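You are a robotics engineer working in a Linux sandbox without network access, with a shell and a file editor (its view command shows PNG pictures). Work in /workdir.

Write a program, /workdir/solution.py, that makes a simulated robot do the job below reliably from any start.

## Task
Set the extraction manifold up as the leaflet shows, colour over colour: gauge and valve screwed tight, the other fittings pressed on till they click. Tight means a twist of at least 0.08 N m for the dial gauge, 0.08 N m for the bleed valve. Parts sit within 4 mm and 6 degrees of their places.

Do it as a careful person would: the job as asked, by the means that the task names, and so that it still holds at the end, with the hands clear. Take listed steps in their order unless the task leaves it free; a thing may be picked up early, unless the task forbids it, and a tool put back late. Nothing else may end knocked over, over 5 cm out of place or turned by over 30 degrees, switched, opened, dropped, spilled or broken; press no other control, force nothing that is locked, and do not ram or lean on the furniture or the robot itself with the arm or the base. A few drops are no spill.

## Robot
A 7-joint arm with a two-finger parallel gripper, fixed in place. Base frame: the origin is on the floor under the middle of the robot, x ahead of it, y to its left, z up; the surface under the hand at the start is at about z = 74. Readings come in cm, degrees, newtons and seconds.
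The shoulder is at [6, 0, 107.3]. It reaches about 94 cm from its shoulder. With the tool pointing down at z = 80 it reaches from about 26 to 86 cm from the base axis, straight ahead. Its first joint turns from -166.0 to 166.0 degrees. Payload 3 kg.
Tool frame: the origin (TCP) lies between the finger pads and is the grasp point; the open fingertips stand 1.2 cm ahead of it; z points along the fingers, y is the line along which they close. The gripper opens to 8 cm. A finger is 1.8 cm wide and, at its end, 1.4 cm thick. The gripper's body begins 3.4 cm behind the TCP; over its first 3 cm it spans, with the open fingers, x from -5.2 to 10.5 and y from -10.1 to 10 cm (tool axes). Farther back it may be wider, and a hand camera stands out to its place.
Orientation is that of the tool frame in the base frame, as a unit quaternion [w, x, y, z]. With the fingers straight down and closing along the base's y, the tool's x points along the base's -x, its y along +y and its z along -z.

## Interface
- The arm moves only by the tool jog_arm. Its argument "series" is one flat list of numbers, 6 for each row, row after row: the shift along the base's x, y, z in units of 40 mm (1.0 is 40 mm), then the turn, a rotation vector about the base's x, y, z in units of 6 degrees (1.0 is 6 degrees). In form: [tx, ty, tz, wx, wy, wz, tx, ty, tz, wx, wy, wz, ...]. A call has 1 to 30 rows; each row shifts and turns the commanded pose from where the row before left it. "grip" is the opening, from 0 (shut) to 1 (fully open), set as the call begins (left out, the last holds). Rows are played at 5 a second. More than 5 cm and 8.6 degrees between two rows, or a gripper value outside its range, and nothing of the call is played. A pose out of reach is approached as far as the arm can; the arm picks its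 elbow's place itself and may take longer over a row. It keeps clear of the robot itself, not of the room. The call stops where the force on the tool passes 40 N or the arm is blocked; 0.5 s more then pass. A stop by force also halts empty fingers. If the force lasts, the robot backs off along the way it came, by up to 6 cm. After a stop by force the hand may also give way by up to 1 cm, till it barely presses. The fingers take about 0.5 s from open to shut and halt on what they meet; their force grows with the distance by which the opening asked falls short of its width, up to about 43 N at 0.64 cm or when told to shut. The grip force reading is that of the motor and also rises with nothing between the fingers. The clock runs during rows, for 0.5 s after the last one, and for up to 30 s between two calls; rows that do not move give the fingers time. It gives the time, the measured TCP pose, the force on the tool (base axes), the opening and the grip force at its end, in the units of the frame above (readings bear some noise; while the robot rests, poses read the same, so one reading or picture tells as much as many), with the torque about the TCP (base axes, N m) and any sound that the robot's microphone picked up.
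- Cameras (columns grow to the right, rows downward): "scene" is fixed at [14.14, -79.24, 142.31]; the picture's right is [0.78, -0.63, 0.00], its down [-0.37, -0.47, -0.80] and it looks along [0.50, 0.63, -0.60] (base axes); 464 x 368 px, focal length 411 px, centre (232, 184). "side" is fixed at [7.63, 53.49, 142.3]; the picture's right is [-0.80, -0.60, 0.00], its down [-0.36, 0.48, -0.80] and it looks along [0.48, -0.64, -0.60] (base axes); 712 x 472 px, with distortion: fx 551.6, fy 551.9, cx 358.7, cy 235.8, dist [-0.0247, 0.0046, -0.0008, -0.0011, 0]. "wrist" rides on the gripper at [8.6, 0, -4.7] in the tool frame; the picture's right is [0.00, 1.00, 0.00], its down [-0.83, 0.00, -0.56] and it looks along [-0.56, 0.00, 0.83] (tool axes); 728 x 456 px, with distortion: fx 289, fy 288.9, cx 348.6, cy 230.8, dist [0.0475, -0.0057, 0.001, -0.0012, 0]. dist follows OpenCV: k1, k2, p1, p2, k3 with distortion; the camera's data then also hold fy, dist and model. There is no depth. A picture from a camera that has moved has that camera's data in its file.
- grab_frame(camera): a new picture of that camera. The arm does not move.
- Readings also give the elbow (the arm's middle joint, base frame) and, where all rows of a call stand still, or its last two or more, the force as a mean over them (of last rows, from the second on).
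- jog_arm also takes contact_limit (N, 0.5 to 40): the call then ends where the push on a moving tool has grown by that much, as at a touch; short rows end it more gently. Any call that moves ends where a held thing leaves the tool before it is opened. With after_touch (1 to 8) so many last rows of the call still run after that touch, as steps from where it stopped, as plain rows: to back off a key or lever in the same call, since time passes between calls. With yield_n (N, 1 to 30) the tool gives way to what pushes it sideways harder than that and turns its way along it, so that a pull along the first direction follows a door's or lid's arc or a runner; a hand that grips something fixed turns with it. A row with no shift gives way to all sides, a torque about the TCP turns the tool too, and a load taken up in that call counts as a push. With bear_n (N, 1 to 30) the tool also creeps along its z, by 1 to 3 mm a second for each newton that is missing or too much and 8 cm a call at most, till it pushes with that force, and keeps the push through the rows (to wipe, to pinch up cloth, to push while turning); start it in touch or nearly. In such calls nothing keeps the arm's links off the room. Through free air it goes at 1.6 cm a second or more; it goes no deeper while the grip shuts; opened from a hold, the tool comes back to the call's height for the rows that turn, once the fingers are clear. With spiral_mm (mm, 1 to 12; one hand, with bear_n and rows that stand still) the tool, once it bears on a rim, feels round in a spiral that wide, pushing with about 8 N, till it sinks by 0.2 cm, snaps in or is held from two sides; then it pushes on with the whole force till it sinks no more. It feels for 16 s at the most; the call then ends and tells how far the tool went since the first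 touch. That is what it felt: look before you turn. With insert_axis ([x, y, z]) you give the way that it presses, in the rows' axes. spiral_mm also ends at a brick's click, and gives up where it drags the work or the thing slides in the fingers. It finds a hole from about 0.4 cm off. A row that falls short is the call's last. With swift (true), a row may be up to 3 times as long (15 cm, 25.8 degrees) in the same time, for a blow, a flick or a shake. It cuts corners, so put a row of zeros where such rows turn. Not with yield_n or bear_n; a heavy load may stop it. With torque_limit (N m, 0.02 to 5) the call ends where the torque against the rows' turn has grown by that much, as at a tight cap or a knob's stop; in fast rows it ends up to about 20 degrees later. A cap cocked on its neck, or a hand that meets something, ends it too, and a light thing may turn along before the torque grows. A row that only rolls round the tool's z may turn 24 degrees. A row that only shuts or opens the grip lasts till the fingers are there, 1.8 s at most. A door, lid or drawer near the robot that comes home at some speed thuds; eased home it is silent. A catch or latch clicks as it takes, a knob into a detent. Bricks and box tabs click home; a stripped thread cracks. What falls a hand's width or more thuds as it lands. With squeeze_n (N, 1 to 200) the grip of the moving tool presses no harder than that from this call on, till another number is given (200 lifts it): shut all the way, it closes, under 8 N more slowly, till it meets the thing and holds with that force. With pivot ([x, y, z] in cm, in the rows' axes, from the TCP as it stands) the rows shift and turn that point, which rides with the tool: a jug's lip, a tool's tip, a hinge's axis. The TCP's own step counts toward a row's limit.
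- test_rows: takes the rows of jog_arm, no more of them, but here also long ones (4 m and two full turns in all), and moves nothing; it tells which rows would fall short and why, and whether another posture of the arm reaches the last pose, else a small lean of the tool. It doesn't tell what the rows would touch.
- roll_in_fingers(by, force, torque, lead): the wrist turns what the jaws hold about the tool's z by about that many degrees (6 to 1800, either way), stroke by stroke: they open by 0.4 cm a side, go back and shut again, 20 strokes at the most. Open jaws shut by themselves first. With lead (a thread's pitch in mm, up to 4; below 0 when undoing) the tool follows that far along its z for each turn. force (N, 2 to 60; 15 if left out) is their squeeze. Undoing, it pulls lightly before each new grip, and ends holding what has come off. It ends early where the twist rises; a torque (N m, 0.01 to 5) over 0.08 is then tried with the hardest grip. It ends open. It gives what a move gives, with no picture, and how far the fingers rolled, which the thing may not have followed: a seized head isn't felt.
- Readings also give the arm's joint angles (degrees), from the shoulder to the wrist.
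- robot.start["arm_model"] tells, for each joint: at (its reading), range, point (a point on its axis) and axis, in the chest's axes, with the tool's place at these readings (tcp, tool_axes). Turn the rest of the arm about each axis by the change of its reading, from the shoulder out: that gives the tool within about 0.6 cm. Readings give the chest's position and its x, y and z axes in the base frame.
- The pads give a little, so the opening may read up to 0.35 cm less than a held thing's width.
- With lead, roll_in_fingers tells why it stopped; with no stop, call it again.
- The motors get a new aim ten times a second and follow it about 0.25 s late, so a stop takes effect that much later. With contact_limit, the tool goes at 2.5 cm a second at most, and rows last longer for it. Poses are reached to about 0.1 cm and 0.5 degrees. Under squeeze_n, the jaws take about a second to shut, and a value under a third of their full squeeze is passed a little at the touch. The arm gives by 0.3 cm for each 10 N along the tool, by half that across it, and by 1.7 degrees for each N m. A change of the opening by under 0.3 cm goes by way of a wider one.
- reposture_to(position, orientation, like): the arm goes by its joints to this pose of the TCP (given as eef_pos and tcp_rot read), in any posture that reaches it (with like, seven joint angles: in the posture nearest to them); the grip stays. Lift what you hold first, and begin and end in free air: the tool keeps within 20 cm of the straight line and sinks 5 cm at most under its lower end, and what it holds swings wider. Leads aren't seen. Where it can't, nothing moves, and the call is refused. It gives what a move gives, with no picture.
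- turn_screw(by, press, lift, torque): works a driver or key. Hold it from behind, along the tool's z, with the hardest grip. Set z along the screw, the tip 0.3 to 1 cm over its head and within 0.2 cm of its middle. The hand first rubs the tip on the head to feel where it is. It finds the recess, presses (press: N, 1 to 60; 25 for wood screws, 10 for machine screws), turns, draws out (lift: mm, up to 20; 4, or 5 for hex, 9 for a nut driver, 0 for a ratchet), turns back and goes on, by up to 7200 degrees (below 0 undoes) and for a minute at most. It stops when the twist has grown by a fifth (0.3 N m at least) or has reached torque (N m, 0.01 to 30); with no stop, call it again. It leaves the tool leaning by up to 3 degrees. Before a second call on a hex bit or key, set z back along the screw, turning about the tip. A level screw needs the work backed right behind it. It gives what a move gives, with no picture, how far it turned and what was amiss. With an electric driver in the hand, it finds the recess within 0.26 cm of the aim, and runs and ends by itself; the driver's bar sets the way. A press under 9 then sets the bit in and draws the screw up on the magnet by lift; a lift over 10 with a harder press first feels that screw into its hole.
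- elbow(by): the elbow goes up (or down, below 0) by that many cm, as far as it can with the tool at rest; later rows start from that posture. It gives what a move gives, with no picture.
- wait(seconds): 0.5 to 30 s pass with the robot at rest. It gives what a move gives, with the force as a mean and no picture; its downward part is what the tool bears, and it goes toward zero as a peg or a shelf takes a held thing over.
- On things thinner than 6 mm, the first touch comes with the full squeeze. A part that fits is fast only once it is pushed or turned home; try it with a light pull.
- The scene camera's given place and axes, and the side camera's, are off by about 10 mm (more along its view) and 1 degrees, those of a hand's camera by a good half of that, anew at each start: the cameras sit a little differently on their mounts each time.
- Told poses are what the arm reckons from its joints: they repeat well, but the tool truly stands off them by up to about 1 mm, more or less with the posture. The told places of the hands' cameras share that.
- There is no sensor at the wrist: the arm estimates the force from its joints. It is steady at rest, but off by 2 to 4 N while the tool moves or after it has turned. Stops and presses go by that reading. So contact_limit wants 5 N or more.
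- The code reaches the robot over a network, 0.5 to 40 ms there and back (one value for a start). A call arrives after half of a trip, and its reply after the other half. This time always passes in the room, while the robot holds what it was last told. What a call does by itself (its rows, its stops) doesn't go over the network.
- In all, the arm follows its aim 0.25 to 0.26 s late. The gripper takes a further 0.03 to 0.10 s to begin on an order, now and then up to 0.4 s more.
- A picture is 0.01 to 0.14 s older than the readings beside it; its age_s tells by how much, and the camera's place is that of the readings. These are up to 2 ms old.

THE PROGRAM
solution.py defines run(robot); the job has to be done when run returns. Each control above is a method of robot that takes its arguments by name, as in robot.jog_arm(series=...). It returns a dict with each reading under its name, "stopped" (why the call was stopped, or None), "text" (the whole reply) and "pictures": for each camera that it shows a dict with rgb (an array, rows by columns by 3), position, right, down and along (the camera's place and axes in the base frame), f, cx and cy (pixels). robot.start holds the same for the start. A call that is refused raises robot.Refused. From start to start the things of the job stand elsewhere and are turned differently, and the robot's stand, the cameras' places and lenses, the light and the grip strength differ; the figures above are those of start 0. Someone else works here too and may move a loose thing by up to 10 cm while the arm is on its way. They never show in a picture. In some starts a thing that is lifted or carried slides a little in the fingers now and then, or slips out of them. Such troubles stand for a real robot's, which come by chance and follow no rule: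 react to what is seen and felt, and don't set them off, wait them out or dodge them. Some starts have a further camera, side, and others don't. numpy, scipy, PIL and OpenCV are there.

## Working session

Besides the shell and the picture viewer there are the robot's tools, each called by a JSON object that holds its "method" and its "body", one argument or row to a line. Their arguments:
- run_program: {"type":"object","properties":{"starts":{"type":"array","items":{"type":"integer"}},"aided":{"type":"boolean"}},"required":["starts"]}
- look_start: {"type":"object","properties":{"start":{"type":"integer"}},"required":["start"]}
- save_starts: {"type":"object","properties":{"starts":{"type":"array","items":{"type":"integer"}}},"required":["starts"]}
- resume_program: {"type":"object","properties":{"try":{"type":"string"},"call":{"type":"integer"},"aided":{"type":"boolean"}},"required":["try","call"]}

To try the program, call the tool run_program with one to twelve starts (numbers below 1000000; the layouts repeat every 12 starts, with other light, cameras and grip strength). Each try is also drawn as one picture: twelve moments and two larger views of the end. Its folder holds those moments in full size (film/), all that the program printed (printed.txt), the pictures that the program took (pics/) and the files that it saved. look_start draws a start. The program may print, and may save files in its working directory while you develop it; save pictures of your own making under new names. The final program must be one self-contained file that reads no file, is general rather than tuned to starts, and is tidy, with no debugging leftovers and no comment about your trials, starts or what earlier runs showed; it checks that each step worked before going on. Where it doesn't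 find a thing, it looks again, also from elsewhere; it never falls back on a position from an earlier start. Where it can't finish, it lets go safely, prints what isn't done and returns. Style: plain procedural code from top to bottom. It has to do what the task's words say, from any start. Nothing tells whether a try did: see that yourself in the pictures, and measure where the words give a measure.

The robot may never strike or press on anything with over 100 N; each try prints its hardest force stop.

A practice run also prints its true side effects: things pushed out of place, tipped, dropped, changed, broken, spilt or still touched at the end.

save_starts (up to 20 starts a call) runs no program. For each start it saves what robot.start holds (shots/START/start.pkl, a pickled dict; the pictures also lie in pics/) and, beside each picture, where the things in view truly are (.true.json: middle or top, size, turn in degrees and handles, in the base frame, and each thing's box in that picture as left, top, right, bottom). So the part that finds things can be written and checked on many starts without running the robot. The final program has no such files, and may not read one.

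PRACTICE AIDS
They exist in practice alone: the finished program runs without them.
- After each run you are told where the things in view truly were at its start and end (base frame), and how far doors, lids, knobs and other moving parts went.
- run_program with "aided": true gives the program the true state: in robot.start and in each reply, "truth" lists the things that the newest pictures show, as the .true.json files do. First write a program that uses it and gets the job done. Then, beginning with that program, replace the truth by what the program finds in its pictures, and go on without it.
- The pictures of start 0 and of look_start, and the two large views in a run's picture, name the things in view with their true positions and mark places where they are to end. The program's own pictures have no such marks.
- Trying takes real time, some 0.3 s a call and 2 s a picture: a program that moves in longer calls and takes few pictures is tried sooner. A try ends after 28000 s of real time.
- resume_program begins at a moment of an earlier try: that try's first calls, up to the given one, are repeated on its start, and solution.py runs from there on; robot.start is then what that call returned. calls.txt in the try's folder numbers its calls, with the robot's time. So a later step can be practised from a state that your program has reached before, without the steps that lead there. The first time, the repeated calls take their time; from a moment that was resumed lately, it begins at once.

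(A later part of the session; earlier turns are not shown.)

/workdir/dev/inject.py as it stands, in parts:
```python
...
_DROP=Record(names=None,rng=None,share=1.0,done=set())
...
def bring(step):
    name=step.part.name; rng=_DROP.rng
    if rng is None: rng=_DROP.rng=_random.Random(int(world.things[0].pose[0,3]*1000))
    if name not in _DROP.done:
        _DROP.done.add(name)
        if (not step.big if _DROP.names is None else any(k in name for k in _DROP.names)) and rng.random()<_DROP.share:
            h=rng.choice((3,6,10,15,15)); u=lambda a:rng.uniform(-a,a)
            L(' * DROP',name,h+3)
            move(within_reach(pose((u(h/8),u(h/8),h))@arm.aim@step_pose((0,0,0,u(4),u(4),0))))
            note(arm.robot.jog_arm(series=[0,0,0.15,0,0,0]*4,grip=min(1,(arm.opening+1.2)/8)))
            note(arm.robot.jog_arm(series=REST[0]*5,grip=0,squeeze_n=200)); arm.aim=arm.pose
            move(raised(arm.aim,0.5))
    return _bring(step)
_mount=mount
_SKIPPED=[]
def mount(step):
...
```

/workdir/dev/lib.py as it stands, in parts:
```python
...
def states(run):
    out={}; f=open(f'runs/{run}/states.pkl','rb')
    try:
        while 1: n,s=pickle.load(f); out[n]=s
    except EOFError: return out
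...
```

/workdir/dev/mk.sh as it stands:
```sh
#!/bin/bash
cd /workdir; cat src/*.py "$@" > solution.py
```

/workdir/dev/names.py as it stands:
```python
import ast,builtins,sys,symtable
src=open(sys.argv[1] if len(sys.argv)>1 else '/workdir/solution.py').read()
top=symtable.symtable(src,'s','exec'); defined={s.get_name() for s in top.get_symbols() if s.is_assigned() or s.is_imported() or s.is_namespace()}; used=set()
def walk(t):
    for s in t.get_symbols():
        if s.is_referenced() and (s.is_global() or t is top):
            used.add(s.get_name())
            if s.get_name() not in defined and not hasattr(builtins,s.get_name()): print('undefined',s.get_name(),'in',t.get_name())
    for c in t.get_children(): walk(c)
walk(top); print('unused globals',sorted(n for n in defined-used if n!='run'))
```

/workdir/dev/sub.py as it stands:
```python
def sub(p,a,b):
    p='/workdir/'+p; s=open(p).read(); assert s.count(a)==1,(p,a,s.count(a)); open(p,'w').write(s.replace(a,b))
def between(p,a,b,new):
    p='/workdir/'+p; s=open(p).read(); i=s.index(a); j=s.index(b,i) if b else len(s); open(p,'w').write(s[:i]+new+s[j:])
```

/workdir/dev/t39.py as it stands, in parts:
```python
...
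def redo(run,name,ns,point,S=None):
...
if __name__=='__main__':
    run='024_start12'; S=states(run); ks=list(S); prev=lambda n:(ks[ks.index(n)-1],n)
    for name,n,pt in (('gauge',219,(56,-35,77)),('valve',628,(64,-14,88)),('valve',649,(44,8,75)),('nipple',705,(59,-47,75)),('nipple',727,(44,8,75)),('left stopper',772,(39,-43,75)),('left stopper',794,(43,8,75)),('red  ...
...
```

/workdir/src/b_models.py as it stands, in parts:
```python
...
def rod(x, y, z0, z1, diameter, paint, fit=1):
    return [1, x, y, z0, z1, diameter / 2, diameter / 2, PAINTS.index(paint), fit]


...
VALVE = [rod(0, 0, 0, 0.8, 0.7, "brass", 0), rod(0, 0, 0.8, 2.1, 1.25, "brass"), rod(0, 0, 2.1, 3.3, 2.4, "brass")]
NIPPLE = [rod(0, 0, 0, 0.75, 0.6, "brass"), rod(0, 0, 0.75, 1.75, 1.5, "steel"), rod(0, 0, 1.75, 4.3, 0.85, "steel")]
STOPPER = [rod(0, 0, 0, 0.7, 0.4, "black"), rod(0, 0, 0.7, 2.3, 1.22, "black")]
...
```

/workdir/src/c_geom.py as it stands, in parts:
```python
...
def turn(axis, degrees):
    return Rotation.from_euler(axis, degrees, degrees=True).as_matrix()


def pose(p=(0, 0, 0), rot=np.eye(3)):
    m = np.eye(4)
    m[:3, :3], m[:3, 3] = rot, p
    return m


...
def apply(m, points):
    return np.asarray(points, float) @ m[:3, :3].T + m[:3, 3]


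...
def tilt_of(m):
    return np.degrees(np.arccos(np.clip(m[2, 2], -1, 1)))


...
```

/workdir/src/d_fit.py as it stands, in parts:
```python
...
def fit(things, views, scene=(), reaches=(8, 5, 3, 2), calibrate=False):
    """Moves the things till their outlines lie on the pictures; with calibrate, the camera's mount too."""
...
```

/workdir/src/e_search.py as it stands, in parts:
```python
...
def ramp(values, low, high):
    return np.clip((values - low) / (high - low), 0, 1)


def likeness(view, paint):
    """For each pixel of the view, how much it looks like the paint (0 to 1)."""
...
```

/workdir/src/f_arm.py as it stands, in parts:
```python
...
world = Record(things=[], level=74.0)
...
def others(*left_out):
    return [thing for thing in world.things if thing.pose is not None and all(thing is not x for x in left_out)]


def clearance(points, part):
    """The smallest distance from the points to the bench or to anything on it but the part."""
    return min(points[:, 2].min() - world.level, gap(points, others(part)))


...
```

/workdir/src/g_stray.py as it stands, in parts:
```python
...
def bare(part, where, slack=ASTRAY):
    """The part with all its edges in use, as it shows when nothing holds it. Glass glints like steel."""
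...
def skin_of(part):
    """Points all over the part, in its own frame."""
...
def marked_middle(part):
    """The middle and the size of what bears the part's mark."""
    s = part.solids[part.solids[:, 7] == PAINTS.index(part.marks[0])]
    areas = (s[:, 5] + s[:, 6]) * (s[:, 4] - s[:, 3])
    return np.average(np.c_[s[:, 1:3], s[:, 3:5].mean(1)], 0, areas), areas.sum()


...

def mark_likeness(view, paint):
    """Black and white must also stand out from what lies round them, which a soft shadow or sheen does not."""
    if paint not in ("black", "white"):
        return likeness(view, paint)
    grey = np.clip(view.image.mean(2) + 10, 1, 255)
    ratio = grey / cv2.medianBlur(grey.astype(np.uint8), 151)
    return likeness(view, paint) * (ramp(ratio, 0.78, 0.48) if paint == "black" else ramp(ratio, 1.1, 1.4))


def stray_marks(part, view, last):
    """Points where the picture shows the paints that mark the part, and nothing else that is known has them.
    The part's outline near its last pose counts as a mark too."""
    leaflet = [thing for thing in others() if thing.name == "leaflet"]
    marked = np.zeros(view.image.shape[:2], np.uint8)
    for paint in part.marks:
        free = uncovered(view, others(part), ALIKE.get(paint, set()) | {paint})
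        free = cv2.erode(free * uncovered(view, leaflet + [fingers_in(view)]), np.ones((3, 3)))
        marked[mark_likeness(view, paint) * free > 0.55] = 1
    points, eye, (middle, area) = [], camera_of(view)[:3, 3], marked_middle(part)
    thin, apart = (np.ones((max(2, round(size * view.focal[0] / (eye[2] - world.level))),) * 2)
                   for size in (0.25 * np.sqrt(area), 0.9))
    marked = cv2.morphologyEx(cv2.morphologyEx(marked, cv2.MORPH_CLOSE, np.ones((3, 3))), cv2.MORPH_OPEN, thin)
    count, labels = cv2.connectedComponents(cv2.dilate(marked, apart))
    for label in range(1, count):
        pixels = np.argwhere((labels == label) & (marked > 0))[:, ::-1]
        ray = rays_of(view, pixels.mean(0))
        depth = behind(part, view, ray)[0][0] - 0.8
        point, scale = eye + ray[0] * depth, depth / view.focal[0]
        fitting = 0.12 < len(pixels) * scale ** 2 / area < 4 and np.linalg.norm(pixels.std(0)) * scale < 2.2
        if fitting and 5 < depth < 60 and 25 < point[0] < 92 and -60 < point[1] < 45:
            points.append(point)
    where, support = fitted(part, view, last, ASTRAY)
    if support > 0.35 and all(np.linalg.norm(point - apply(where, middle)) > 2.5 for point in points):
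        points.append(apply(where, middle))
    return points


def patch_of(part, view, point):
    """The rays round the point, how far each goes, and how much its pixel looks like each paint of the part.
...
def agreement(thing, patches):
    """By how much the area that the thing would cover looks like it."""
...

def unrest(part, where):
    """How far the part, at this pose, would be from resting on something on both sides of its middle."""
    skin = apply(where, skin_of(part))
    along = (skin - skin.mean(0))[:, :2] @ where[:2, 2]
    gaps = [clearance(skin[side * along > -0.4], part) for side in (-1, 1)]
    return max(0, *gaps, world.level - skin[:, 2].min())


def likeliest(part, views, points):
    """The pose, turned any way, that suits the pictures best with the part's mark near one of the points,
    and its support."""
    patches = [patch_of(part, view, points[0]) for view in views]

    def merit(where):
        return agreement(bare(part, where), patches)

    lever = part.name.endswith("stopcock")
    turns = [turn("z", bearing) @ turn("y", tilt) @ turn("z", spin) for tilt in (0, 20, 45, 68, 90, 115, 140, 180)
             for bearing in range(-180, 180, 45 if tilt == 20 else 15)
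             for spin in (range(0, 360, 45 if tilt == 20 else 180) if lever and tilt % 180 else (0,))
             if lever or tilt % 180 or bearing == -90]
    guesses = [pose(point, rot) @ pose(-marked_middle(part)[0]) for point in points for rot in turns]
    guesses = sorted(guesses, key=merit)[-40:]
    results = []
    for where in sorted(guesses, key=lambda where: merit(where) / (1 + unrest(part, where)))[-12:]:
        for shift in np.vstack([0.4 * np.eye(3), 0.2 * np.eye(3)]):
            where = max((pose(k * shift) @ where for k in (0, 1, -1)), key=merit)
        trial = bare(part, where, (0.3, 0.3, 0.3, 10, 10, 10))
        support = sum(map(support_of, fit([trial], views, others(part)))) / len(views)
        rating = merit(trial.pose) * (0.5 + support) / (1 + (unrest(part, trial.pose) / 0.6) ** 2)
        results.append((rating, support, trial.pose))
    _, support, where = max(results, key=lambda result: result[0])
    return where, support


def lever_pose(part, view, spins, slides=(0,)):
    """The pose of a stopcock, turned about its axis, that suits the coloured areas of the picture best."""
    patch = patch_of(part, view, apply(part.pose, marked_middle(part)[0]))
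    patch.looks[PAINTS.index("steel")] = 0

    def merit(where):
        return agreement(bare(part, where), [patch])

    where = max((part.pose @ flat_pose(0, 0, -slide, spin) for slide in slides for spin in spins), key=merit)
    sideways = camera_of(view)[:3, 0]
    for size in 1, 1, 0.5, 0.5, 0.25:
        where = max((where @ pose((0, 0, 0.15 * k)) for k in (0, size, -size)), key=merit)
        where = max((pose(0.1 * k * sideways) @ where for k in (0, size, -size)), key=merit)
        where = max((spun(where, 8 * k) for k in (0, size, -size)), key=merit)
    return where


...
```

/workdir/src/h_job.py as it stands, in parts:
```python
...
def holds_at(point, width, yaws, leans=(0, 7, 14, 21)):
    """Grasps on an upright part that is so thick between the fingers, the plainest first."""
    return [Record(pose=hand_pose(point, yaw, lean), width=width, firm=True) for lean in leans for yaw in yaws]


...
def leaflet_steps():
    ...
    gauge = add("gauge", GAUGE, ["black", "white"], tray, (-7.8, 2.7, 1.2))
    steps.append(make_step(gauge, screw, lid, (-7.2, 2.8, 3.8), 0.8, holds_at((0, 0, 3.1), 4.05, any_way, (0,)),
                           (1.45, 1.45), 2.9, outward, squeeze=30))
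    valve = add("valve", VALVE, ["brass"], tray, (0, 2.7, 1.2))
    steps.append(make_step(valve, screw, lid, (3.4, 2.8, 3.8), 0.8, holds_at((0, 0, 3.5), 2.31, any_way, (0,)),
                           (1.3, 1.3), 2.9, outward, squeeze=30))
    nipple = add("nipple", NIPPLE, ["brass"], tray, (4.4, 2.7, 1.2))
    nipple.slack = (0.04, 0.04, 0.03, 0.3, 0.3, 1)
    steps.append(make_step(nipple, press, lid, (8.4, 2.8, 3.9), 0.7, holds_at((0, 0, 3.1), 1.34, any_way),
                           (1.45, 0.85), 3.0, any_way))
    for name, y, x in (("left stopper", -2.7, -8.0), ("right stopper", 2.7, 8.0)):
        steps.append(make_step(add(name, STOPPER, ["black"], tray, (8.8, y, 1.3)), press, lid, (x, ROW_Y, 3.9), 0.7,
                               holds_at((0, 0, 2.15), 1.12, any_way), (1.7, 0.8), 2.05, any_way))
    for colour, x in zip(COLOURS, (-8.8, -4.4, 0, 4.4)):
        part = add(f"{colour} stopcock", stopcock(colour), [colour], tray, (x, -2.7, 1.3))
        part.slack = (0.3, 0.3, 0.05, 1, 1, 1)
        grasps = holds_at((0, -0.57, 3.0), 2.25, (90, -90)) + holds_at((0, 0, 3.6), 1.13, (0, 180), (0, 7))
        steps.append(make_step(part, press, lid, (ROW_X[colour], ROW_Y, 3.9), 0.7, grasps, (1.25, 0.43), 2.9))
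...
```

View /workdir/o.png

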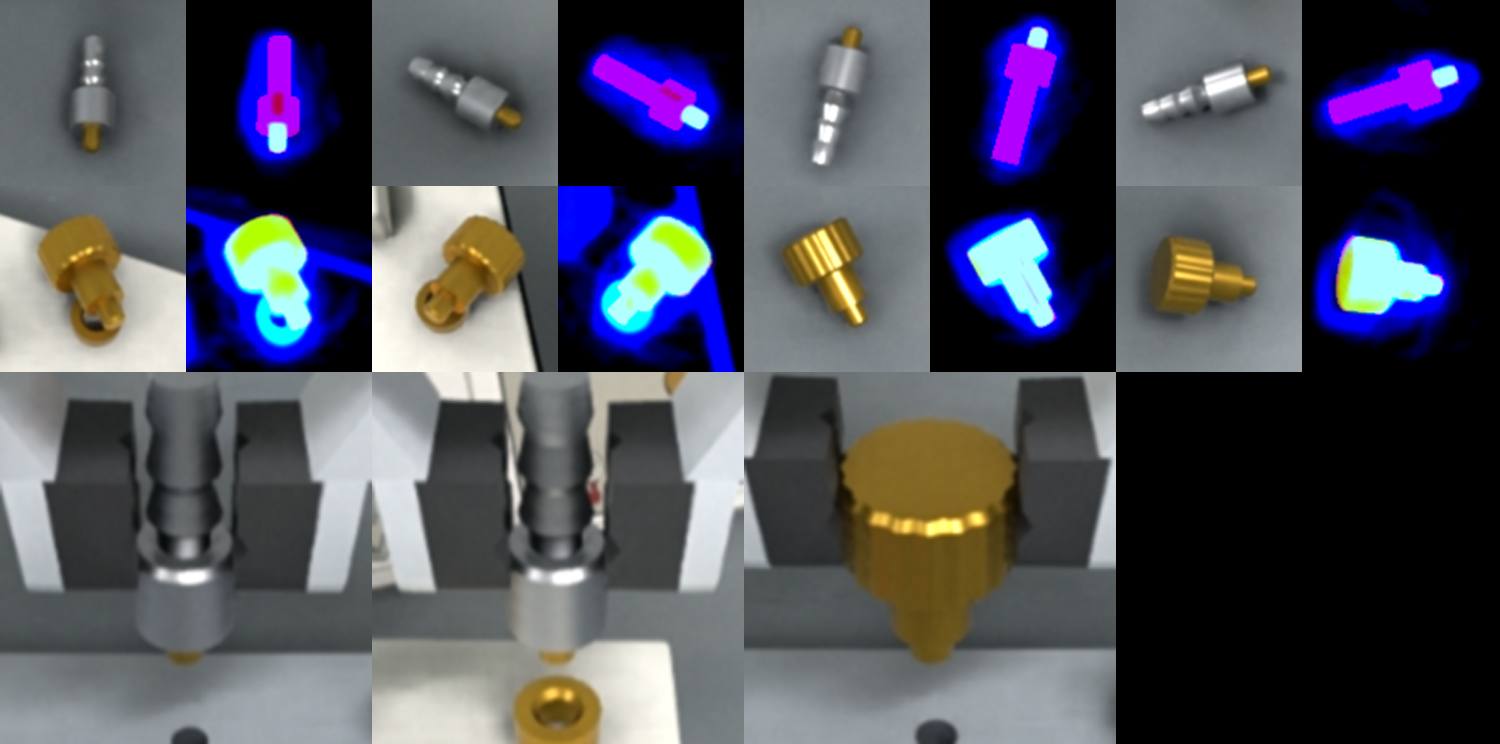

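```bash
cd /workdir && python3 - <<'E'
import sys; sys.path.insert(0,'dev')
from sub import *
G='src/g_stray.py'; J='src/h_job.py'
sub('src/b_models.py','''NIPPLE = [rod(0, 0, 0, 0.75, 0.6, "brass"), rod(0, 0, 0.75, 1.75, 1.5, "steel"), rod(0, 0, 1.75, 4.3, 0.85, "steel")]''','''NIPPLE = [rod(0, 0, 0, 0.7, 0.55, "brass"), rod(0, 0, 0.7, 2.1, 1.4, "steel"), rod(0, 0, 2.1, 4.3, 0.8, "steel")]''')
between(G,'def mark_likeness','def stray_marks','''def mark_likeness(view, paint):
    """Black, white and steel also stand out from what lies round them, which a soft shadow or sheen does not."""
    grey = np.clip(view.image.mean(2) + 10, 1, 255)
    ratio = grey / cv2.medianBlur(grey.astype(np.uint8), 151)
    if paint == "steel":
        return 0.5 * likeness(view, paint) + 0.5 * (ramp(ratio, 1.05, 1.25) + ramp(ratio, 0.75, 0.6))
    return likeness(view, paint) * dict(black=ramp(ratio, 0.78, 0.48), white=ramp(ratio, 1.1, 1.4)).get(paint, 1)


''')
sub(J,'holds_at((0, 0, 3.1), 1.34, any_way),\n                           (1.45, 0.85), 3.0,','holds_at((0, 0, 2.9), 1.34, any_way),\n                           (1.45, 0.85), 2.6,')
E
cat > dev/t42.py <<'E'
import sys,time; sys.path.insert(0,'dev')
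from t39 import *
run='024_start12'; S=states(run); ks=list(S); prev=lambda n:(ks[ks.index(n)-1],n)
def tpose(c,tilt,bear,h): return pose(c,turn('z',bear)@turn('y',tilt))@pose((0,0,-h/2))
for name,n,c,tilt,bear in (('nipple',727,(43.7,8,74.75),90,-1),('nipple',705,(59.3,-46.9,74.7),99,165),('valve',628,(64,-14.1,88.5),99,23)):
    views,p=redo(run,name,prev(n),c,S); w=tpose(c,tilt,bear,p.solids[:,4].max()); est=p.pose
    P=[patch_of(p,v,apply(w,marked_middle(p)[0])) for v in views]
    tr=bare(p,w,(0.3,0.3,0.3,10,10,10)); sup=sum(map(support_of,fit([tr],views,others(p))))/2
    print('   true merit',agreement(bare(p,w),P),agreement(tr,P),'sup',sup,'unrest',unrest(p,tr.pose),tilt_of(tr.pose),apply(w,marked_middle(p)[0]),'| est',agreement(bare(p,est),P),unrest(p,est))
E
python3 dev/t42.py
```

```text
  marks [[42.0, 8.1, 74.7]]
  marks [[41.9, 8.0, 74.7]]
nipple [43.7  8.3 74.7] 94 9 0.41 [([43.7, 8.0, 74.8], -91.0, 90)] 3.8
  grasp firm True w 1.34 slant 59 lean 35 head -1 at [-0.9 -0.   2.5] merit 0.24 0.5
   true merit 3.487263094543859 3.4125469776739656 sup 0.4632841532862001 unrest 0.050476567987800536 92.82228597030391 [41.9    8.031 74.75 ] | est 3.323769948345345 0.07166123457926687
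  marks [[61.2, -47.4, 74.7]]
  marks [[61.0, -47.2, 74.7]]
nipple [ 59.3 -47.   74.6] 98 168 0.4 [([59.3, -46.9, 74.7], 63.0, 99)] 3.4
  grasp firm True w 1.34 slant 83 lean 15 head 206 at [-1.   0.   2.5] merit 0.24 0.6
   true merit 3.7423804726049053 3.7864500790179862 sup 0.42988193198904534 unrest 0.18605584721194646 102.98026619024802 [ 61.017 -47.36   74.982] | est 3.8272105101685026 0.11018683159412035
  marks [[65.2, -13.6, 87.9]]
  marks [[65.0, -13.4, 87.9]]
valve [ 65.6 -13.5  87.6] 46 -163 0.56 [([64.0, -14.1, 88.5], 113.0, 99)] 3.5
  grasp firm True w 2.31 slant 31 lean 15 head 209 at [-0.6 -0.   3.5] merit 0.23 0.6
   true merit 6.737602273329378 6.870431626204983 sup 0.733794212605736 unrest 0.054079509032030515 101.56157839935008 [ 64.359 -13.948  88.438] | est 6.490163169535016 0
```

```bash
cd /workdir && python3 - <<'E'
import sys; sys.path.insert(0,'dev')
from sub import *
G='src/g_stray.py'
between(G,'def unrest','def lever_pose','''def unrest(part, where):
    """How far the part, at this pose, would be from resting on something on both sides of its middle.
    Only an upright part can be sunk in a hole."""
    skin = apply(where, skin_of(part))
    along = (skin - skin.mean(0))[:, :2] @ where[:2, 2]
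    gaps = [clearance(skin[side * along > -0.4], part) for side in (-1, 1)]
    return max(*gaps, world.level - skin[:, 2].min(), -min(gaps) * (tilt_of(where) > 30))


def likeliest(part, views, points):
    """The pose, turned any way, that suits the pictures best with the part's mark near one of the points,
    and its support."""
    patches = [patch_of(part, view, points[0]) for view in views]

    def merit(where):
        return agreement(bare(part, where), patches)

    lever, guesses, results = part.name.endswith("stopcock"), [], []
    for tilt in 0, 20, 45, 68, 90, 115, 140, 180:
        bearings = range(-90, 270, 360 if tilt % 180 == 0 else 45 if tilt == 20 else 15)
        spins = range(0, 360, 360 if not lever else 15 if tilt % 180 == 0 else 45 if tilt == 20 else 180)
        guesses += sorted((pose(point, turn("z", bearing) @ turn("y", tilt) @ turn("z", spin))
                           @ pose(-marked_middle(part)[0]) for point, bearing, spin in product(points, bearings, spins)),
                          key=merit)[-3 if tilt == 90 else -2:]
    for where in guesses:
        for shift in np.vstack([0.4 * np.eye(3), 0.4 * np.eye(3), 0.2 * np.eye(3)]):
            where = max((pose(k * shift) @ where for k in (0, 1, -1)), key=merit)
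        trial = bare(part, where, (0.3, 0.3, 0.3, 10, 10, 10))
        support = sum(map(support_of, fit([trial], views, others(part)))) / len(views)
        rating = merit(trial.pose) * (0.5 + support) / (1 + (unrest(part, trial.pose) / 0.6) ** 2)
        results.append((rating, support, trial.pose))
    _, support, where = max(results, key=lambda result: result[0])
    return where, support


''')
E
python3 dev/t39.py | grep -v marks
```

```text
gauge [ 55.8 -35.4  77.9] 0 143 0.92 [([55.8, -35.4, 77.9], -113.0, 0)] 8.1
  grasp firm True w 4.05 slant 0 lean 0 head -109 at [0.  0.  3.1] merit 0.3 0.1
valve [ 64.  -14.1  88.6] 106 24 0.71 [([64.0, -14.1, 88.5], 113.0, 99)] 5.0
  grasp firm True w 2.31 slant 81 lean 25 head 36 at [-0.4  0.1  2.8] merit 0.24 0.6
valve [43.8  7.7 75. ] 58 32 0.64 [([43.8, 7.7, 75.0], 116.0, 67)] 6.5
  grasp firm True w 2.31 slant 18 lean 40 head 22 at [ 0.  -0.   2.9] merit 0.24 0.3
nipple [ 59.3 -47.   74.6] 98 168 0.4 [([59.3, -46.9, 74.7], 63.0, 99)] 4.7
  grasp firm True w 1.34 slant 83 lean 15 head 206 at [-1.   0.   2.5] merit 0.24 0.6
nipple [43.7  8.3 74.7] 94 9 0.41 [([43.7, 8.0, 74.8], -91.0, 90)] 4.6
  grasp firm True w 1.34 slant 59 lean 35 head -1 at [-0.9 -0.   2.5] merit 0.24 0.5
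left stopper [ 39.  -43.2  74.7] 90 -47 0.97 [([39.1, -43.2, 74.6], 43.0, 90), ([48.9, -48.9, 76.5], -113.0, 0)] 4.1
  grasp firm True w 1.12 slant 130 lean 40 head 181 at [-0.9  0.   2.1] merit 0.21 1.0
left stopper [43.   8.2 74.6] 93 1 1.0 [([43.0, 8.2, 74.6], 91.0, 90), ([48.9, -48.9, 76.5], -113.0, 0)] 3.2
  grasp firm True w 1.12 slant 68 lean 25 head -10 at [-1. -0.  2.] merit 0.24 0.7
red stopcock [ 44.3 -35.   74.7] 94 114 0.69 [([44.7, -34.8, 74.5], -156.0, 90)] 7.7
  grasp firm False w 2.5 slant 66 lean 30 head 172 at [-1.   0.1  3.5] merit 0.24 8.0
```

```bash
cd /workdir && python3 - <<'E'
import sys; sys.path.insert(0,'dev')
from sub import *
sub('dev/inject.py',"rng.random()<_DROP.share","rng.random()<(0.45 if 'tube' in name else 0.3)")
sub('dev/inject.py',"_mount=mount\n","""_attempt=attempt
def attempt(step):
    try: return _attempt(step)
    except Trouble as e:
        step.fails=getattr(step,'fails',0)+(3 if 'nowhere' in str(e) else 1)
        if step.fails>6: step.stuck=True
        raise
_mount=mount
""")
E
awk 'length>120' src/*.py; dev/mk.sh dev/log.py dev/inject.py; python3 dev/names.py; (cd /tmp && python3 -c "exec(open('/workdir/solution.py').read()); print('ok')")
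```

```text
                           @ pose(-marked_middle(part)[0]) for point, bearing, spin in product(points, bearings, spins)),
unused globals []
ok
```

{"method": "run_program", "body": {
  "starts": [24,25,26,27,28,29],
  "aided": true
}}

```text
start 24: the program ran to its end; ended at 1033 s after 595 calls; force stops 0; side effects: none; picture: runs/025_start24/film.png
truly, at the start (base frame, cm): manifold tank middle [61.6, -10.1, 79.7], turned -110.0 degrees; collection rack middle [69.9, 18.8, 78.9], turned -88.0 degrees; tank gasket middle [56.4, 15.0, 74.5], turned -99.0 degrees; manifold lid middle [70.5, -36.2, 77.0], turned -108.0 degrees; red banded tube middle [85.6, 14.4, 78.9], turned -101.0 degrees; yellow banded tube middle [87.2, 23.1, 78.9], turned -101.0 degrees; green banded tube middle [84.8, 10.1, 78.9], turned -101.0 degrees; blue banded tube middle [86.4, 18.7, 78.9], turned -101.0 degrees; dial gauge middle [55.3, -33.6, 77.1], turned -113.0 degrees; bleed valve middle [52.3, -40.8, 76.9], turned -113.0 degrees; hose nipple middle [50.6, -44.8, 77.4], turned -113.0 degrees; port stopper middle [43.9, -46.8, 76.5], turned -113.0 degrees; port stopper middle [48.9, -48.9, 76.5], turned -113.0 degrees; red stopcock middle [48.6, -34.5, 77.2], turned -113.0 degrees; yellow stopcock middle [45.2, -42.6, 77.2], turned -113.0 degrees; green stopcock middle [50.3, -30.4, 77.2], turned -113.0 degrees
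truly, at the end (base frame, cm): manifold tank middle [61.6, -10.1, 79.7], turned -110.0 degrees; collection rack middle [61.6, -10.1, 79.9], turned -110.0 degrees; tank gasket middle [61.7, -10.1, 85.3], turned -110.0 degrees; manifold lid middle [61.6, -10.1, 86.3], turned -110.0 degrees; red banded tube middle [61.4, -4.9, 79.7], turned -110.0 degrees; yellow banded tube middle [92.2, 21.9, 76.6], turned -99.0 degrees; green banded tube middle [83.8, 13.4, 78.0], turned -172.0 degrees; blue banded tube middle [58.1, -13.9, 79.7], turned -109.0 degrees; dial gauge middle [66.7, -4.3, 89.0], turned -17.0 degrees; bleed valve middle [63.1, -14.3, 88.8], turned -103.0 degrees; hose nipple middle [61.4, -19.0, 89.3], turned -110.0 degrees; port stopper middle [62.4, -1.9, 88.4], turned 160.0 degrees; port stopper middle [57.0, -17.0, 88.4], turned -20.0 degrees; red stopcock middle [60.9, -4.8, 89.1], turned -112.0 degrees; yellow stopcock middle [59.9, -7.8, 89.1], turned -110.0 degrees; green stopcock middle [58.8, -10.8, 89.1], turned -109.0 degrees
Trouble: the green tube slipped out of the fingers.
Trouble: the green tube is nowhere to be seen.
Trouble: the green tube is nowhere to be seen.
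SKIP green tube
Trouble: the yellow tube slipped out of the fingers.
Trouble: the yellow tube is nowhere to be seen.
Trouble: the yellow tube is nowhere to be seen.
SKIP yellow tube
Trouble: the gauge slipped out of the fingers.

start 25: the program ran to its end; ended at 1104 s after 605 calls; force stops 0; side effects: none; picture: runs/025_start25/film.png
truly, at the start (base frame, cm): manifold tank middle [54.4, -11.4, 79.7], turned -95.0 degrees; collection rack middle [69.3, 13.5, 78.9], turned -90.0 degrees; tank gasket middle [47.6, 17.5, 74.5], turned -102.0 degrees; manifold lid middle [69.1, -39.1, 77.0], turned -96.0 degrees; red banded tube middle [85.1, 14.2, 78.9], turned -95.0 degrees; yellow banded tube middle [85.9, 23.0, 78.9], turned -95.0 degrees; green banded tube middle [84.7, 9.8, 78.9], turned -95.0 degrees; blue banded tube middle [85.5, 18.6, 78.9], turned -95.0 degrees; dial gauge middle [58.0, -30.1, 77.1], turned -101.0 degrees; bleed valve middle [56.5, -37.8, 76.9], turned -101.0 degrees; hose nipple middle [55.7, -42.1, 77.4], turned -101.0 degrees; port stopper middle [49.5, -45.4, 76.5], turned -101.0 degrees; port stopper middle [54.8, -46.4, 76.5], turned -101.0 degrees; red stopcock middle [51.6, -32.4, 77.2], turned -101.0 degrees; yellow stopcock middle [49.9, -41.0, 77.2], turned -101.0 degrees; green stopcock middle [52.4, -28.1, 77.2], turned -101.0 degrees
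truly, at the end (base frame, cm): manifold tank middle [54.4, -11.4, 79.7], turned -95.0 degrees; collection rack middle [54.5, -11.3, 79.9], turned -95.0 degrees; tank gasket middle [54.5, -11.3, 85.3], turned -95.0 degrees; manifold lid middle [54.5, -11.3, 86.3], turned -95.0 degrees; red banded tube middle [53.1, -6.4, 79.7], turned -96.0 degrees; yellow banded tube middle [52.7, -9.5, 79.7], turned -95.0 degrees; green banded tube middle [92.5, 9.7, 74.8], turned 52.0 degrees; blue banded tube middle [87.5, 21.4, 78.0], turned -24.0 degrees; dial gauge middle [58.0, -4.4, 89.0], turned -178.0 degrees; bleed valve middle [57.0, -15.0, 88.8], turned -84.0 degrees; hose nipple middle [56.5, -20.0, 89.3], turned -96.0 degrees; port stopper middle [53.3, -3.2, 88.4], turned 175.0 degrees; port stopper middle [51.8, -19.1, 88.4], turned -6.0 degrees; red stopcock middle [47.3, -32.7, 75.9], turned -75.0 degrees; yellow stopcock middle [52.2, -9.5, 89.1], turned -96.0 degrees; green stopcock middle [51.9, -12.7, 89.1], turned -96.0 degrees
Trouble: the green tube slipped out of the fingers.
Trouble: the green tube is nowhere to be seen.
Trouble: the green tube is nowhere to be seen.
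SKIP green tube
Trouble: the blue tube slipped out of the fingers.
Trouble: the blue tube is nowhere to be seen.
Trouble: the blue tube is nowhere to be seen.
SKIP blue tube
Trouble: the red stopcock slipped out of the fingers.
Trouble: the red stopcock is nowhere to be seen.
Trouble: the red stopcock is nowhere to be seen.
SKIP red stopcock
Trouble: the blue stopcock slipped out of the fingers.
Trouble: the green cartridge slipped out of the fingers.
Trouble: the green cartridge is nowhere to be seen.
Trouble: the green cartridge is nowhere to be seen.
SKIP green cartridge

start 26: the program ran to its end; ended at 670 s after 393 calls; force stops 0; side effects: none; picture: runs/025_start26/film.png
truly, at the start (base frame, cm): manifold tank middle [59.5, -10.9, 79.7], turned -74.0 degrees; collection rack middle [69.2, 14.8, 78.9], turned -90.0 degrees; tank gasket middle [55.1, 19.0, 74.5], turned -102.0 degrees; manifold lid middle [70.8, -39.0, 77.0], turned -94.0 degrees; red banded tube middle [83.9, 11.1, 78.9], turned -84.0 degrees; yellow banded tube middle [83.0, 19.9, 78.9], turned -84.0 degrees; green banded tube middle [84.3, 6.7, 78.9], turned -84.0 degrees; blue banded tube middle [83.4, 15.5, 78.9], turned -84.0 degrees; dial gauge middle [49.2, -28.7, 77.1], turned -71.0 degrees; bleed valve middle [51.7, -36.1, 76.9], turned -71.0 degrees; hose nipple middle [53.1, -40.3, 77.4], turned -71.0 degrees; port stopper middle [49.4, -46.2, 76.5], turned -71.0 degrees; port stopper middle [54.5, -44.4, 76.5], turned -71.0 degrees; red stopcock middle [44.8, -33.8, 77.2], turned -71.0 degrees; yellow stopcock middle [47.6, -42.1, 77.2], turned -71.0 degrees; green stopcock middle [43.4, -29.6, 77.2], turned -71.0 degrees
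truly, at the end (base frame, cm): manifold tank middle [59.5, -10.9, 79.7], turned -74.0 degrees; collection rack middle [59.6, -10.9, 79.9], turned -74.0 degrees; tank gasket middle [55.1, 19.1, 74.5], turned -102.0 degrees; manifold lid middle [70.8, -39.0, 77.0], turned -94.0 degrees; red banded tube middle [83.6, 7.8, 78.0], turned 168.0 degrees; yellow banded tube middle [79.8, 18.5, 78.0], turned -55.0 degrees; green banded tube middle [85.1, 6.6, 78.9], turned -83.0 degrees; blue banded tube middle [59.1, -16.0, 79.7], turned -74.0 degrees; dial gauge middle [49.2, -28.7, 77.1], turned -71.0 degrees; bleed valve middle [51.7, -36.1, 76.9], turned -71.0 degrees; hose nipple middle [53.1, -40.3, 77.4], turned -71.0 degrees; port stopper middle [49.4, -46.2, 76.5], turned -71.0 degrees; port stopper middle [54.5, -44.4, 76.5], turned -71.0 degrees; red stopcock middle [44.8, -33.8, 77.2], turned -71.0 degrees; yellow stopcock middle [47.6, -42.1, 77.2], turned -71.0 degrees; green stopcock middle [43.4, -29.6, 77.2], turned -71.0 degrees
Trouble: the red tube slipped out of the fingers.
Trouble: the red tube is nowhere to be seen.
Trouble: the fingers closed to 1.84 cm, which is not the red tube.
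Trouble: the hand met something on its way.
Trouble: the hand met something on its way.
SKIP red tube
Trouble: the green tube is nowhere to be seen.
Trouble: the fingers closed to 2.09 cm, which is not the green tube.
Trouble: the green tube is nowhere to be seen.
SKIP green tube
Trouble: the yellow tube slipped out of the fingers.
Trouble: the fingers did not get round the yellow tube.
Trouble: the fingers did not get round the yellow tube.
Trouble: the yellow tube is nowhere to be seen.
Trouble: the fingers did not get round the yellow tube.
SKIP yellow tube
Trouble: the gasket does not go over the rim.
Trouble: the gasket does not go over the rim.
Trouble: the gasket does not go over the rim.
Trouble: the gasket does not go over the rim.
Trouble: the gasket does not go over the rim.
Trouble: the gasket does not go over the rim.
Trouble: the gasket does not go over the rim.
Stopped: the gasket could not be put in its place. Not done: gasket, lid, gauge, valve, nipple, left stopper, right stopper, red stopcock, yellow stopcock, green stopcock, blue stopcock, red cartridge, yellow cartridge, green cartridge, blue cartridge.

start 27: the program ran to its end; ended at 410 s after 311 calls; force stops 1, the hardest at 40 N; side effects: none; picture: runs/025_start27/film.png
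truly, at the start (base frame, cm): manifold tank middle [59.6, -10.2, 79.7], turned -94.0 degrees; collection rack middle [68.4, 15.3, 78.9], turned -88.0 degrees; tank gasket middle [43.1, 10.4, 74.5], turned -94.0 degrees; manifold lid middle [67.9, -38.7, 77.0], turned -114.0 degrees; red banded tube middle [86.0, 16.9, 78.9], turned -71.0 degrees; yellow banded tube middle [83.0, 25.1, 78.9], turned -71.0 degrees; green banded tube middle [87.5, 12.7, 78.9], turned -71.0 degrees; blue banded tube middle [84.5, 21.0, 78.9], turned -71.0 degrees; dial gauge middle [52.6, -28.2, 77.1], turned -102.0 degrees; bleed valve middle [50.9, -35.8, 76.9], turned -102.0 degrees; hose nipple middle [50.0, -40.1, 77.4], turned -102.0 degrees; port stopper middle [43.8, -43.3, 76.5], turned -102.0 degrees; port stopper middle [49.1, -44.4, 76.5], turned -102.0 degrees; red stopcock middle [46.2, -30.3, 77.2], turned -102.0 degrees; yellow stopcock middle [44.3, -38.9, 77.2], turned -102.0 degrees; green stopcock middle [47.1, -26.0, 77.2], turned -102.0 degrees
truly, at the end (base frame, cm): manifold tank middle [59.7, -10.2, 79.7], turned -94.0 degrees; collection rack middle [59.7, -10.2, 79.9], turned -94.0 degrees; tank gasket middle [43.1, 10.4, 74.5], turned -94.0 degrees; manifold lid middle [67.9, -38.7, 77.0], turned -114.0 degrees; red banded tube middle [84.6, 17.9, 81.5], turned -71.0 degrees; yellow banded tube middle [57.7, -8.4, 79.7], turned -94.0 degrees; green banded tube middle [89.0, 7.5, 74.8], turned 129.0 degrees; blue banded tube middle [57.3, -14.8, 79.7], turned -134.0 degrees; dial gauge middle [52.6, -28.2, 77.1], turned -102.0 degrees; bleed valve middle [50.9, -35.8, 76.9], turned -102.0 degrees; hose nipple middle [50.0, -40.1, 77.4], turned -102.0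 degrees; port stopper middle [43.8, -43.3, 76.5], turned -102.0 degrees; port stopper middle [49.1, -44.4, 76.5], turned -102.0 degrees; red stopcock middle [46.2, -30.3, 77.2], turned -102.0 degrees; yellow stopcock middle [44.3, -38.9, 77.2], turned -102.0 degrees; green stopcock middle [47.1, -26.0, 77.2], turned -102.0 degrees
Trouble: the red tube slipped out of the fingers.
Trouble: the red tube is nowhere to be seen.
Trouble: the red tube is nowhere to be seen.
SKIP red tube
Trouble: the green tube slipped out of the fingers.
Trouble: the green tube is nowhere to be seen.
Trouble: the green tube is nowhere to be seen.
SKIP green tube
Trouble: the fingers did not get round the blue tube.
Trouble: the fingers did not get round the blue tube.
Trouble: the fingers did not get round the blue tube.
Trouble: the fingers did not get round the blue tube.
Trouble: the fingers did not get round the blue tube.
Trouble: the fingers did not get round the blue tube.
Trouble: the gasket does not stay in one place.
Trouble: the gasket does not stay in one place.
Trouble: the gasket does not stay in one place.
Trouble: the gasket does not stay in one place.
Trouble: the gasket does not stay in one place.
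Trouble: the gasket does not stay in one place.
Trouble: the gasket does not stay in one place.
Stopped: the gasket could not be put in its place. Not done: gasket, lid, gauge, valve, nipple, left stopper, right stopper, red stopcock, yellow stopcock, green stopcock, blue stopcock, red cartridge, yellow cartridge, green cartridge, blue cartridge.

start 28: the program ran to its end; ended at 115 s after 67 calls; force stops 0; side effects: none; picture: runs/025_start28/film.png
truly, at the start (base frame, cm): manifold tank middle [56.8, -9.4, 79.7], turned -70.0 degrees; collection rack middle [68.5, 17.8, 78.9], turned -93.0 degrees; tank gasket middle [52.9, 16.8, 74.5], turned -73.0 degrees; manifold lid middle [69.6, -37.5, 77.0], turned -117.0 degrees; red banded tube middle [86.1, 16.2, 78.9], turned -77.0 degrees; yellow banded tube middle [84.1, 24.8, 78.9], turned -77.0 degrees; green banded tube middle [87.1, 11.9, 78.9], turned -77.0 degrees; blue banded tube middle [85.1, 20.5, 78.9], turned -77.0 degrees; dial gauge middle [54.9, -29.9, 77.1], turned -103.0 degrees; bleed valve middle [53.1, -37.5, 76.9], turned -103.0 degrees; hose nipple middle [52.1, -41.8, 77.4], turned -103.0 degrees; port stopper middle [45.9, -44.8, 76.5], turned -103.0 degrees; port stopper middle [51.1, -46.1, 76.5], turned -103.0 degrees; red stopcock middle [48.5, -31.9, 77.2], turned -103.0 degrees; yellow stopcock middle [46.5, -40.4, 77.2], turned -103.0 degrees; green stopcock middle [49.5, -27.6, 77.2], turned -103.0 degrees
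truly, at the end (base frame, cm): manifold tank middle [56.8, -9.4, 79.7], turned -70.0 degrees; collection rack middle [56.2, -7.8, 84.9], turned -70.0 degrees; tank gasket middle [52.9, 16.8, 74.5], turned -73.0 degrees; manifold lid middle [69.6, -37.5, 77.0], turned -117.0 degrees; red banded tube middle [86.1, 16.2, 78.9], turned -77.0 degrees; yellow banded tube middle [84.1, 24.8, 78.9], turned -77.0 degrees; green banded tube middle [87.1, 11.9, 78.9], turned -77.0 degrees; blue banded tube middle [85.1, 20.5, 78.9], turned -77.0 degrees; dial gauge middle [54.9, -29.9, 77.1], turned -103.0 degrees; bleed valve middle [53.1, -37.5, 76.9], turned -103.0 degrees; hose nipple middle [52.1, -41.8, 77.4], turned -103.0 degrees; port stopper middle [45.9, -44.8, 76.5], turned -103.0 degrees; port stopper middle [51.1, -46.1, 76.5], turned -103.0 degrees; red stopcock middle [48.5, -31.9, 77.2], turned -103.0 degrees; yellow stopcock middle [46.5, -40.4, 77.2], turned -103.0 degrees; green stopcock middle [49.5, -27.6, 77.2], turned -103.0 degrees
Trouble: the rack slipped out of the fingers.
Trouble: the rack is nowhere to be seen.
Trouble: the rack is nowhere to be seen.
Stopped: the rack could not be put in its place. Not done: rack, red tube, green tube, blue tube, yellow tube, gasket, lid, gauge, valve, nipple, left stopper, right stopper, red stopcock, yellow stopcock, green stopcock, blue stopcock, red cartridge, yellow cartridge, green cartridge, blue cartridge.

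start 29: the program ran to its end; ended at 346 s after 237 calls; force stops 0; side effects: none; picture: runs/025_start29/film.png
truly, at the start (base frame, cm): manifold tank middle [58.1, -11.5, 79.7], turned -109.0 degrees; collection rack middle [69.1, 16.0, 78.9], turned -100.0 degrees; tank gasket middle [44.4, 15.9, 74.5], turned -84.0 degrees; manifold lid middle [71.4, -38.7, 77.0], turned -92.0 degrees; red banded tube middle [86.0, 13.3, 78.9], turned -77.0 degrees; yellow banded tube middle [84.0, 21.8, 78.9], turned -77.0 degrees; green banded tube middle [87.0, 9.0, 78.9], turned -77.0 degrees; blue banded tube middle [85.0, 17.6, 78.9], turned -77.0 degrees; dial gauge middle [58.3, -31.2, 77.1], turned -111.0 degrees; bleed valve middle [55.5, -38.5, 76.9], turned -111.0 degrees; hose nipple middle [53.9, -42.6, 77.4], turned -111.0 degrees; port stopper middle [47.2, -44.7, 76.5], turned -111.0 degrees; port stopper middle [52.3, -46.7, 76.5], turned -111.0 degrees; red stopcock middle [51.7, -32.3, 77.2], turned -111.0 degrees; yellow stopcock middle [48.5, -40.5, 77.2], turned -111.0 degrees; green stopcock middle [53.3, -28.2, 77.2], turned -111.0 degrees
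truly, at the end (base frame, cm): manifold tank middle [58.2, -11.5, 79.7], turned -109.0 degrees; collection rack middle [58.2, -11.5, 79.9], turned -110.0 degrees; tank gasket middle [59.0, -10.7, 86.0], turned -109.0 degrees; manifold lid middle [71.4, -38.7, 77.0], turned -92.0 degrees; red banded tube middle [57.8, -6.3, 79.7], turned -110.0 degrees; yellow banded tube middle [56.8, -9.3, 79.7], turned -110.0 degrees; green banded tube middle [55.8, -12.2, 79.7], turned -78.0 degrees; blue banded tube middle [54.6, -15.4, 79.7], turned -110.0 degrees; dial gauge middle [58.3, -31.2, 77.1], turned -111.0 degrees; bleed valve middle [55.5, -38.5, 76.9], turned -111.0 degrees; hose nipple middle [53.9, -42.6, 77.4], turned -111.0 degrees; port stopper middle [47.2, -44.7, 76.5], turned -111.0 degrees; port stopper middle [52.3, -46.7, 76.5], turned -111.0 degrees; red stopcock middle [51.7, -32.3, 77.2], turned -111.0 degrees; yellow stopcock middle [48.5, -40.5, 77.2], turned -111.0 degrees; green stopcock middle [53.3, -28.2, 77.2], turned -111.0 degrees
Trouble: the green tube slipped out of the fingers.
Trouble: the gasket does not go over the rim.
Trouble: the gasket does not go over the rim.
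Trouble: the gasket does not go over the rim.
Trouble: the gasket does not go over the rim.
Trouble: the gasket does not go over the rim.
Trouble: the gasket slipped out of the fingers.
Trouble: the gasket is nowhere to be seen.
Stopped: the gasket could not be put in its place. Not done: gasket, lid, gauge, valve, nipple, left stopper, right stopper, red stopcock, yellow stopcock, green stopcock, blue stopcock, red cartridge, yellow cartridge, green cartridge, blue cartridge.
```

```bash
cd /workdir; ls; wc -l src/*.py; ls runs | tail -30; cat dev/mk.sh; cat dev/ev.py; cat dev/show.sh
```

```text
dev
o.png
pics
runs
shots
solution.py
src
src_v1
src_v2
start0
v
   15 src/a_head.py
   85 src/b_models.py
  114 src/c_geom.py
  214 src/d_fit.py
   98 src/e_search.py
  165 src/f_arm.py
  192 src/g_look.py
  215 src/g_stray.py
  536 src/h_job.py
 1634 total
019_start2
019_start3
019_start4
019_start5
019_start6
020_start1
020_start2
020_start3
020_start5
021_start5
022_start12
022_start13
022_start14
022_start15
022_start16
022_start17
022_start18
022_start19
022_start20
022_start21
022_start22
022_start23
023_start12
024_start12
025_start24
025_start25
025_start26
025_start27
025_start28
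025_start29
#!/bin/bash
cd /workdir; cat src/*.py "$@" > solution.py
import sys,re,numpy as np
L=open(f'/workdir/runs/{sys.argv[1]}/log.txt').read().splitlines(); W=int(sys.argv[2]) if len(sys.argv)>2 else 150
cur=None; sinks=0; out=[]
for l in L:
    m=re.match(r'\[(\d+)\|\d+\] mount (.*)',l)
    if m: cur=m[2]; sinks=0; continue
    show=' ! ' in l or 'thud' in l or 'pop' in l or 'crack' in l or 'left the tool' in l or '40 N' in l or ('search_bench' in l and cur) or ' * ' in l
    if 'TEXT' in l: show=False
    if ' sink ' in l: sinks+=1; show=sinks in(2,7)
    m=re.search(r'TRUTH (.*?) \[',l)
    if m and m[1]!=cur: show=True
    m=re.search(r'(check_hold|in_place|g|stays|still_ther) fit (.*?) (\d\.\d\d) d \[(.*?)\]',l)
    if m:
        d=np.array(m[4].split(),float); s=float(m[3])
        if m[1] in('g','check_hold','in_place') and m[2]==cur and s<0.3 and len(sys.argv)>4: show=True
        if m[1] in('stays','still_ther') and (s<0.45 or abs(d[:3]).max()>0.5): show=True
    m=re.search(r'room (-?[\d.]+)',l)
    if m and float(m[1])<-0.3: show=True
    if show: out.append(re.sub(r'\s+',' ',re.sub(r'jog_arm stopped in row \d*: the force on the tool changed.*tool got','touch',l.replace('np.float64','')))[:W]+f' <{cur}>')
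print('\n'.join(out[:int(sys.argv[3]) if len(sys.argv)>3 else 14])+(f'\n..{len(out)} lines' if len(out)>14 else ''))
#!/bin/bash
# usage: show.sh run  -> compact log
grep -v -e 'fit stand' -e 'survey fit' -e ' g fit lid' -e 'search_ben fit' /workdir/runs/$1/log.txt | sed -e 's/jog_arm stopped in row [0-9]*: the force on the tool changed.*tool got/touch/' -e 's/np.float64//g' -e 's/  */ /g' | cut -c1-${2:-150}
```

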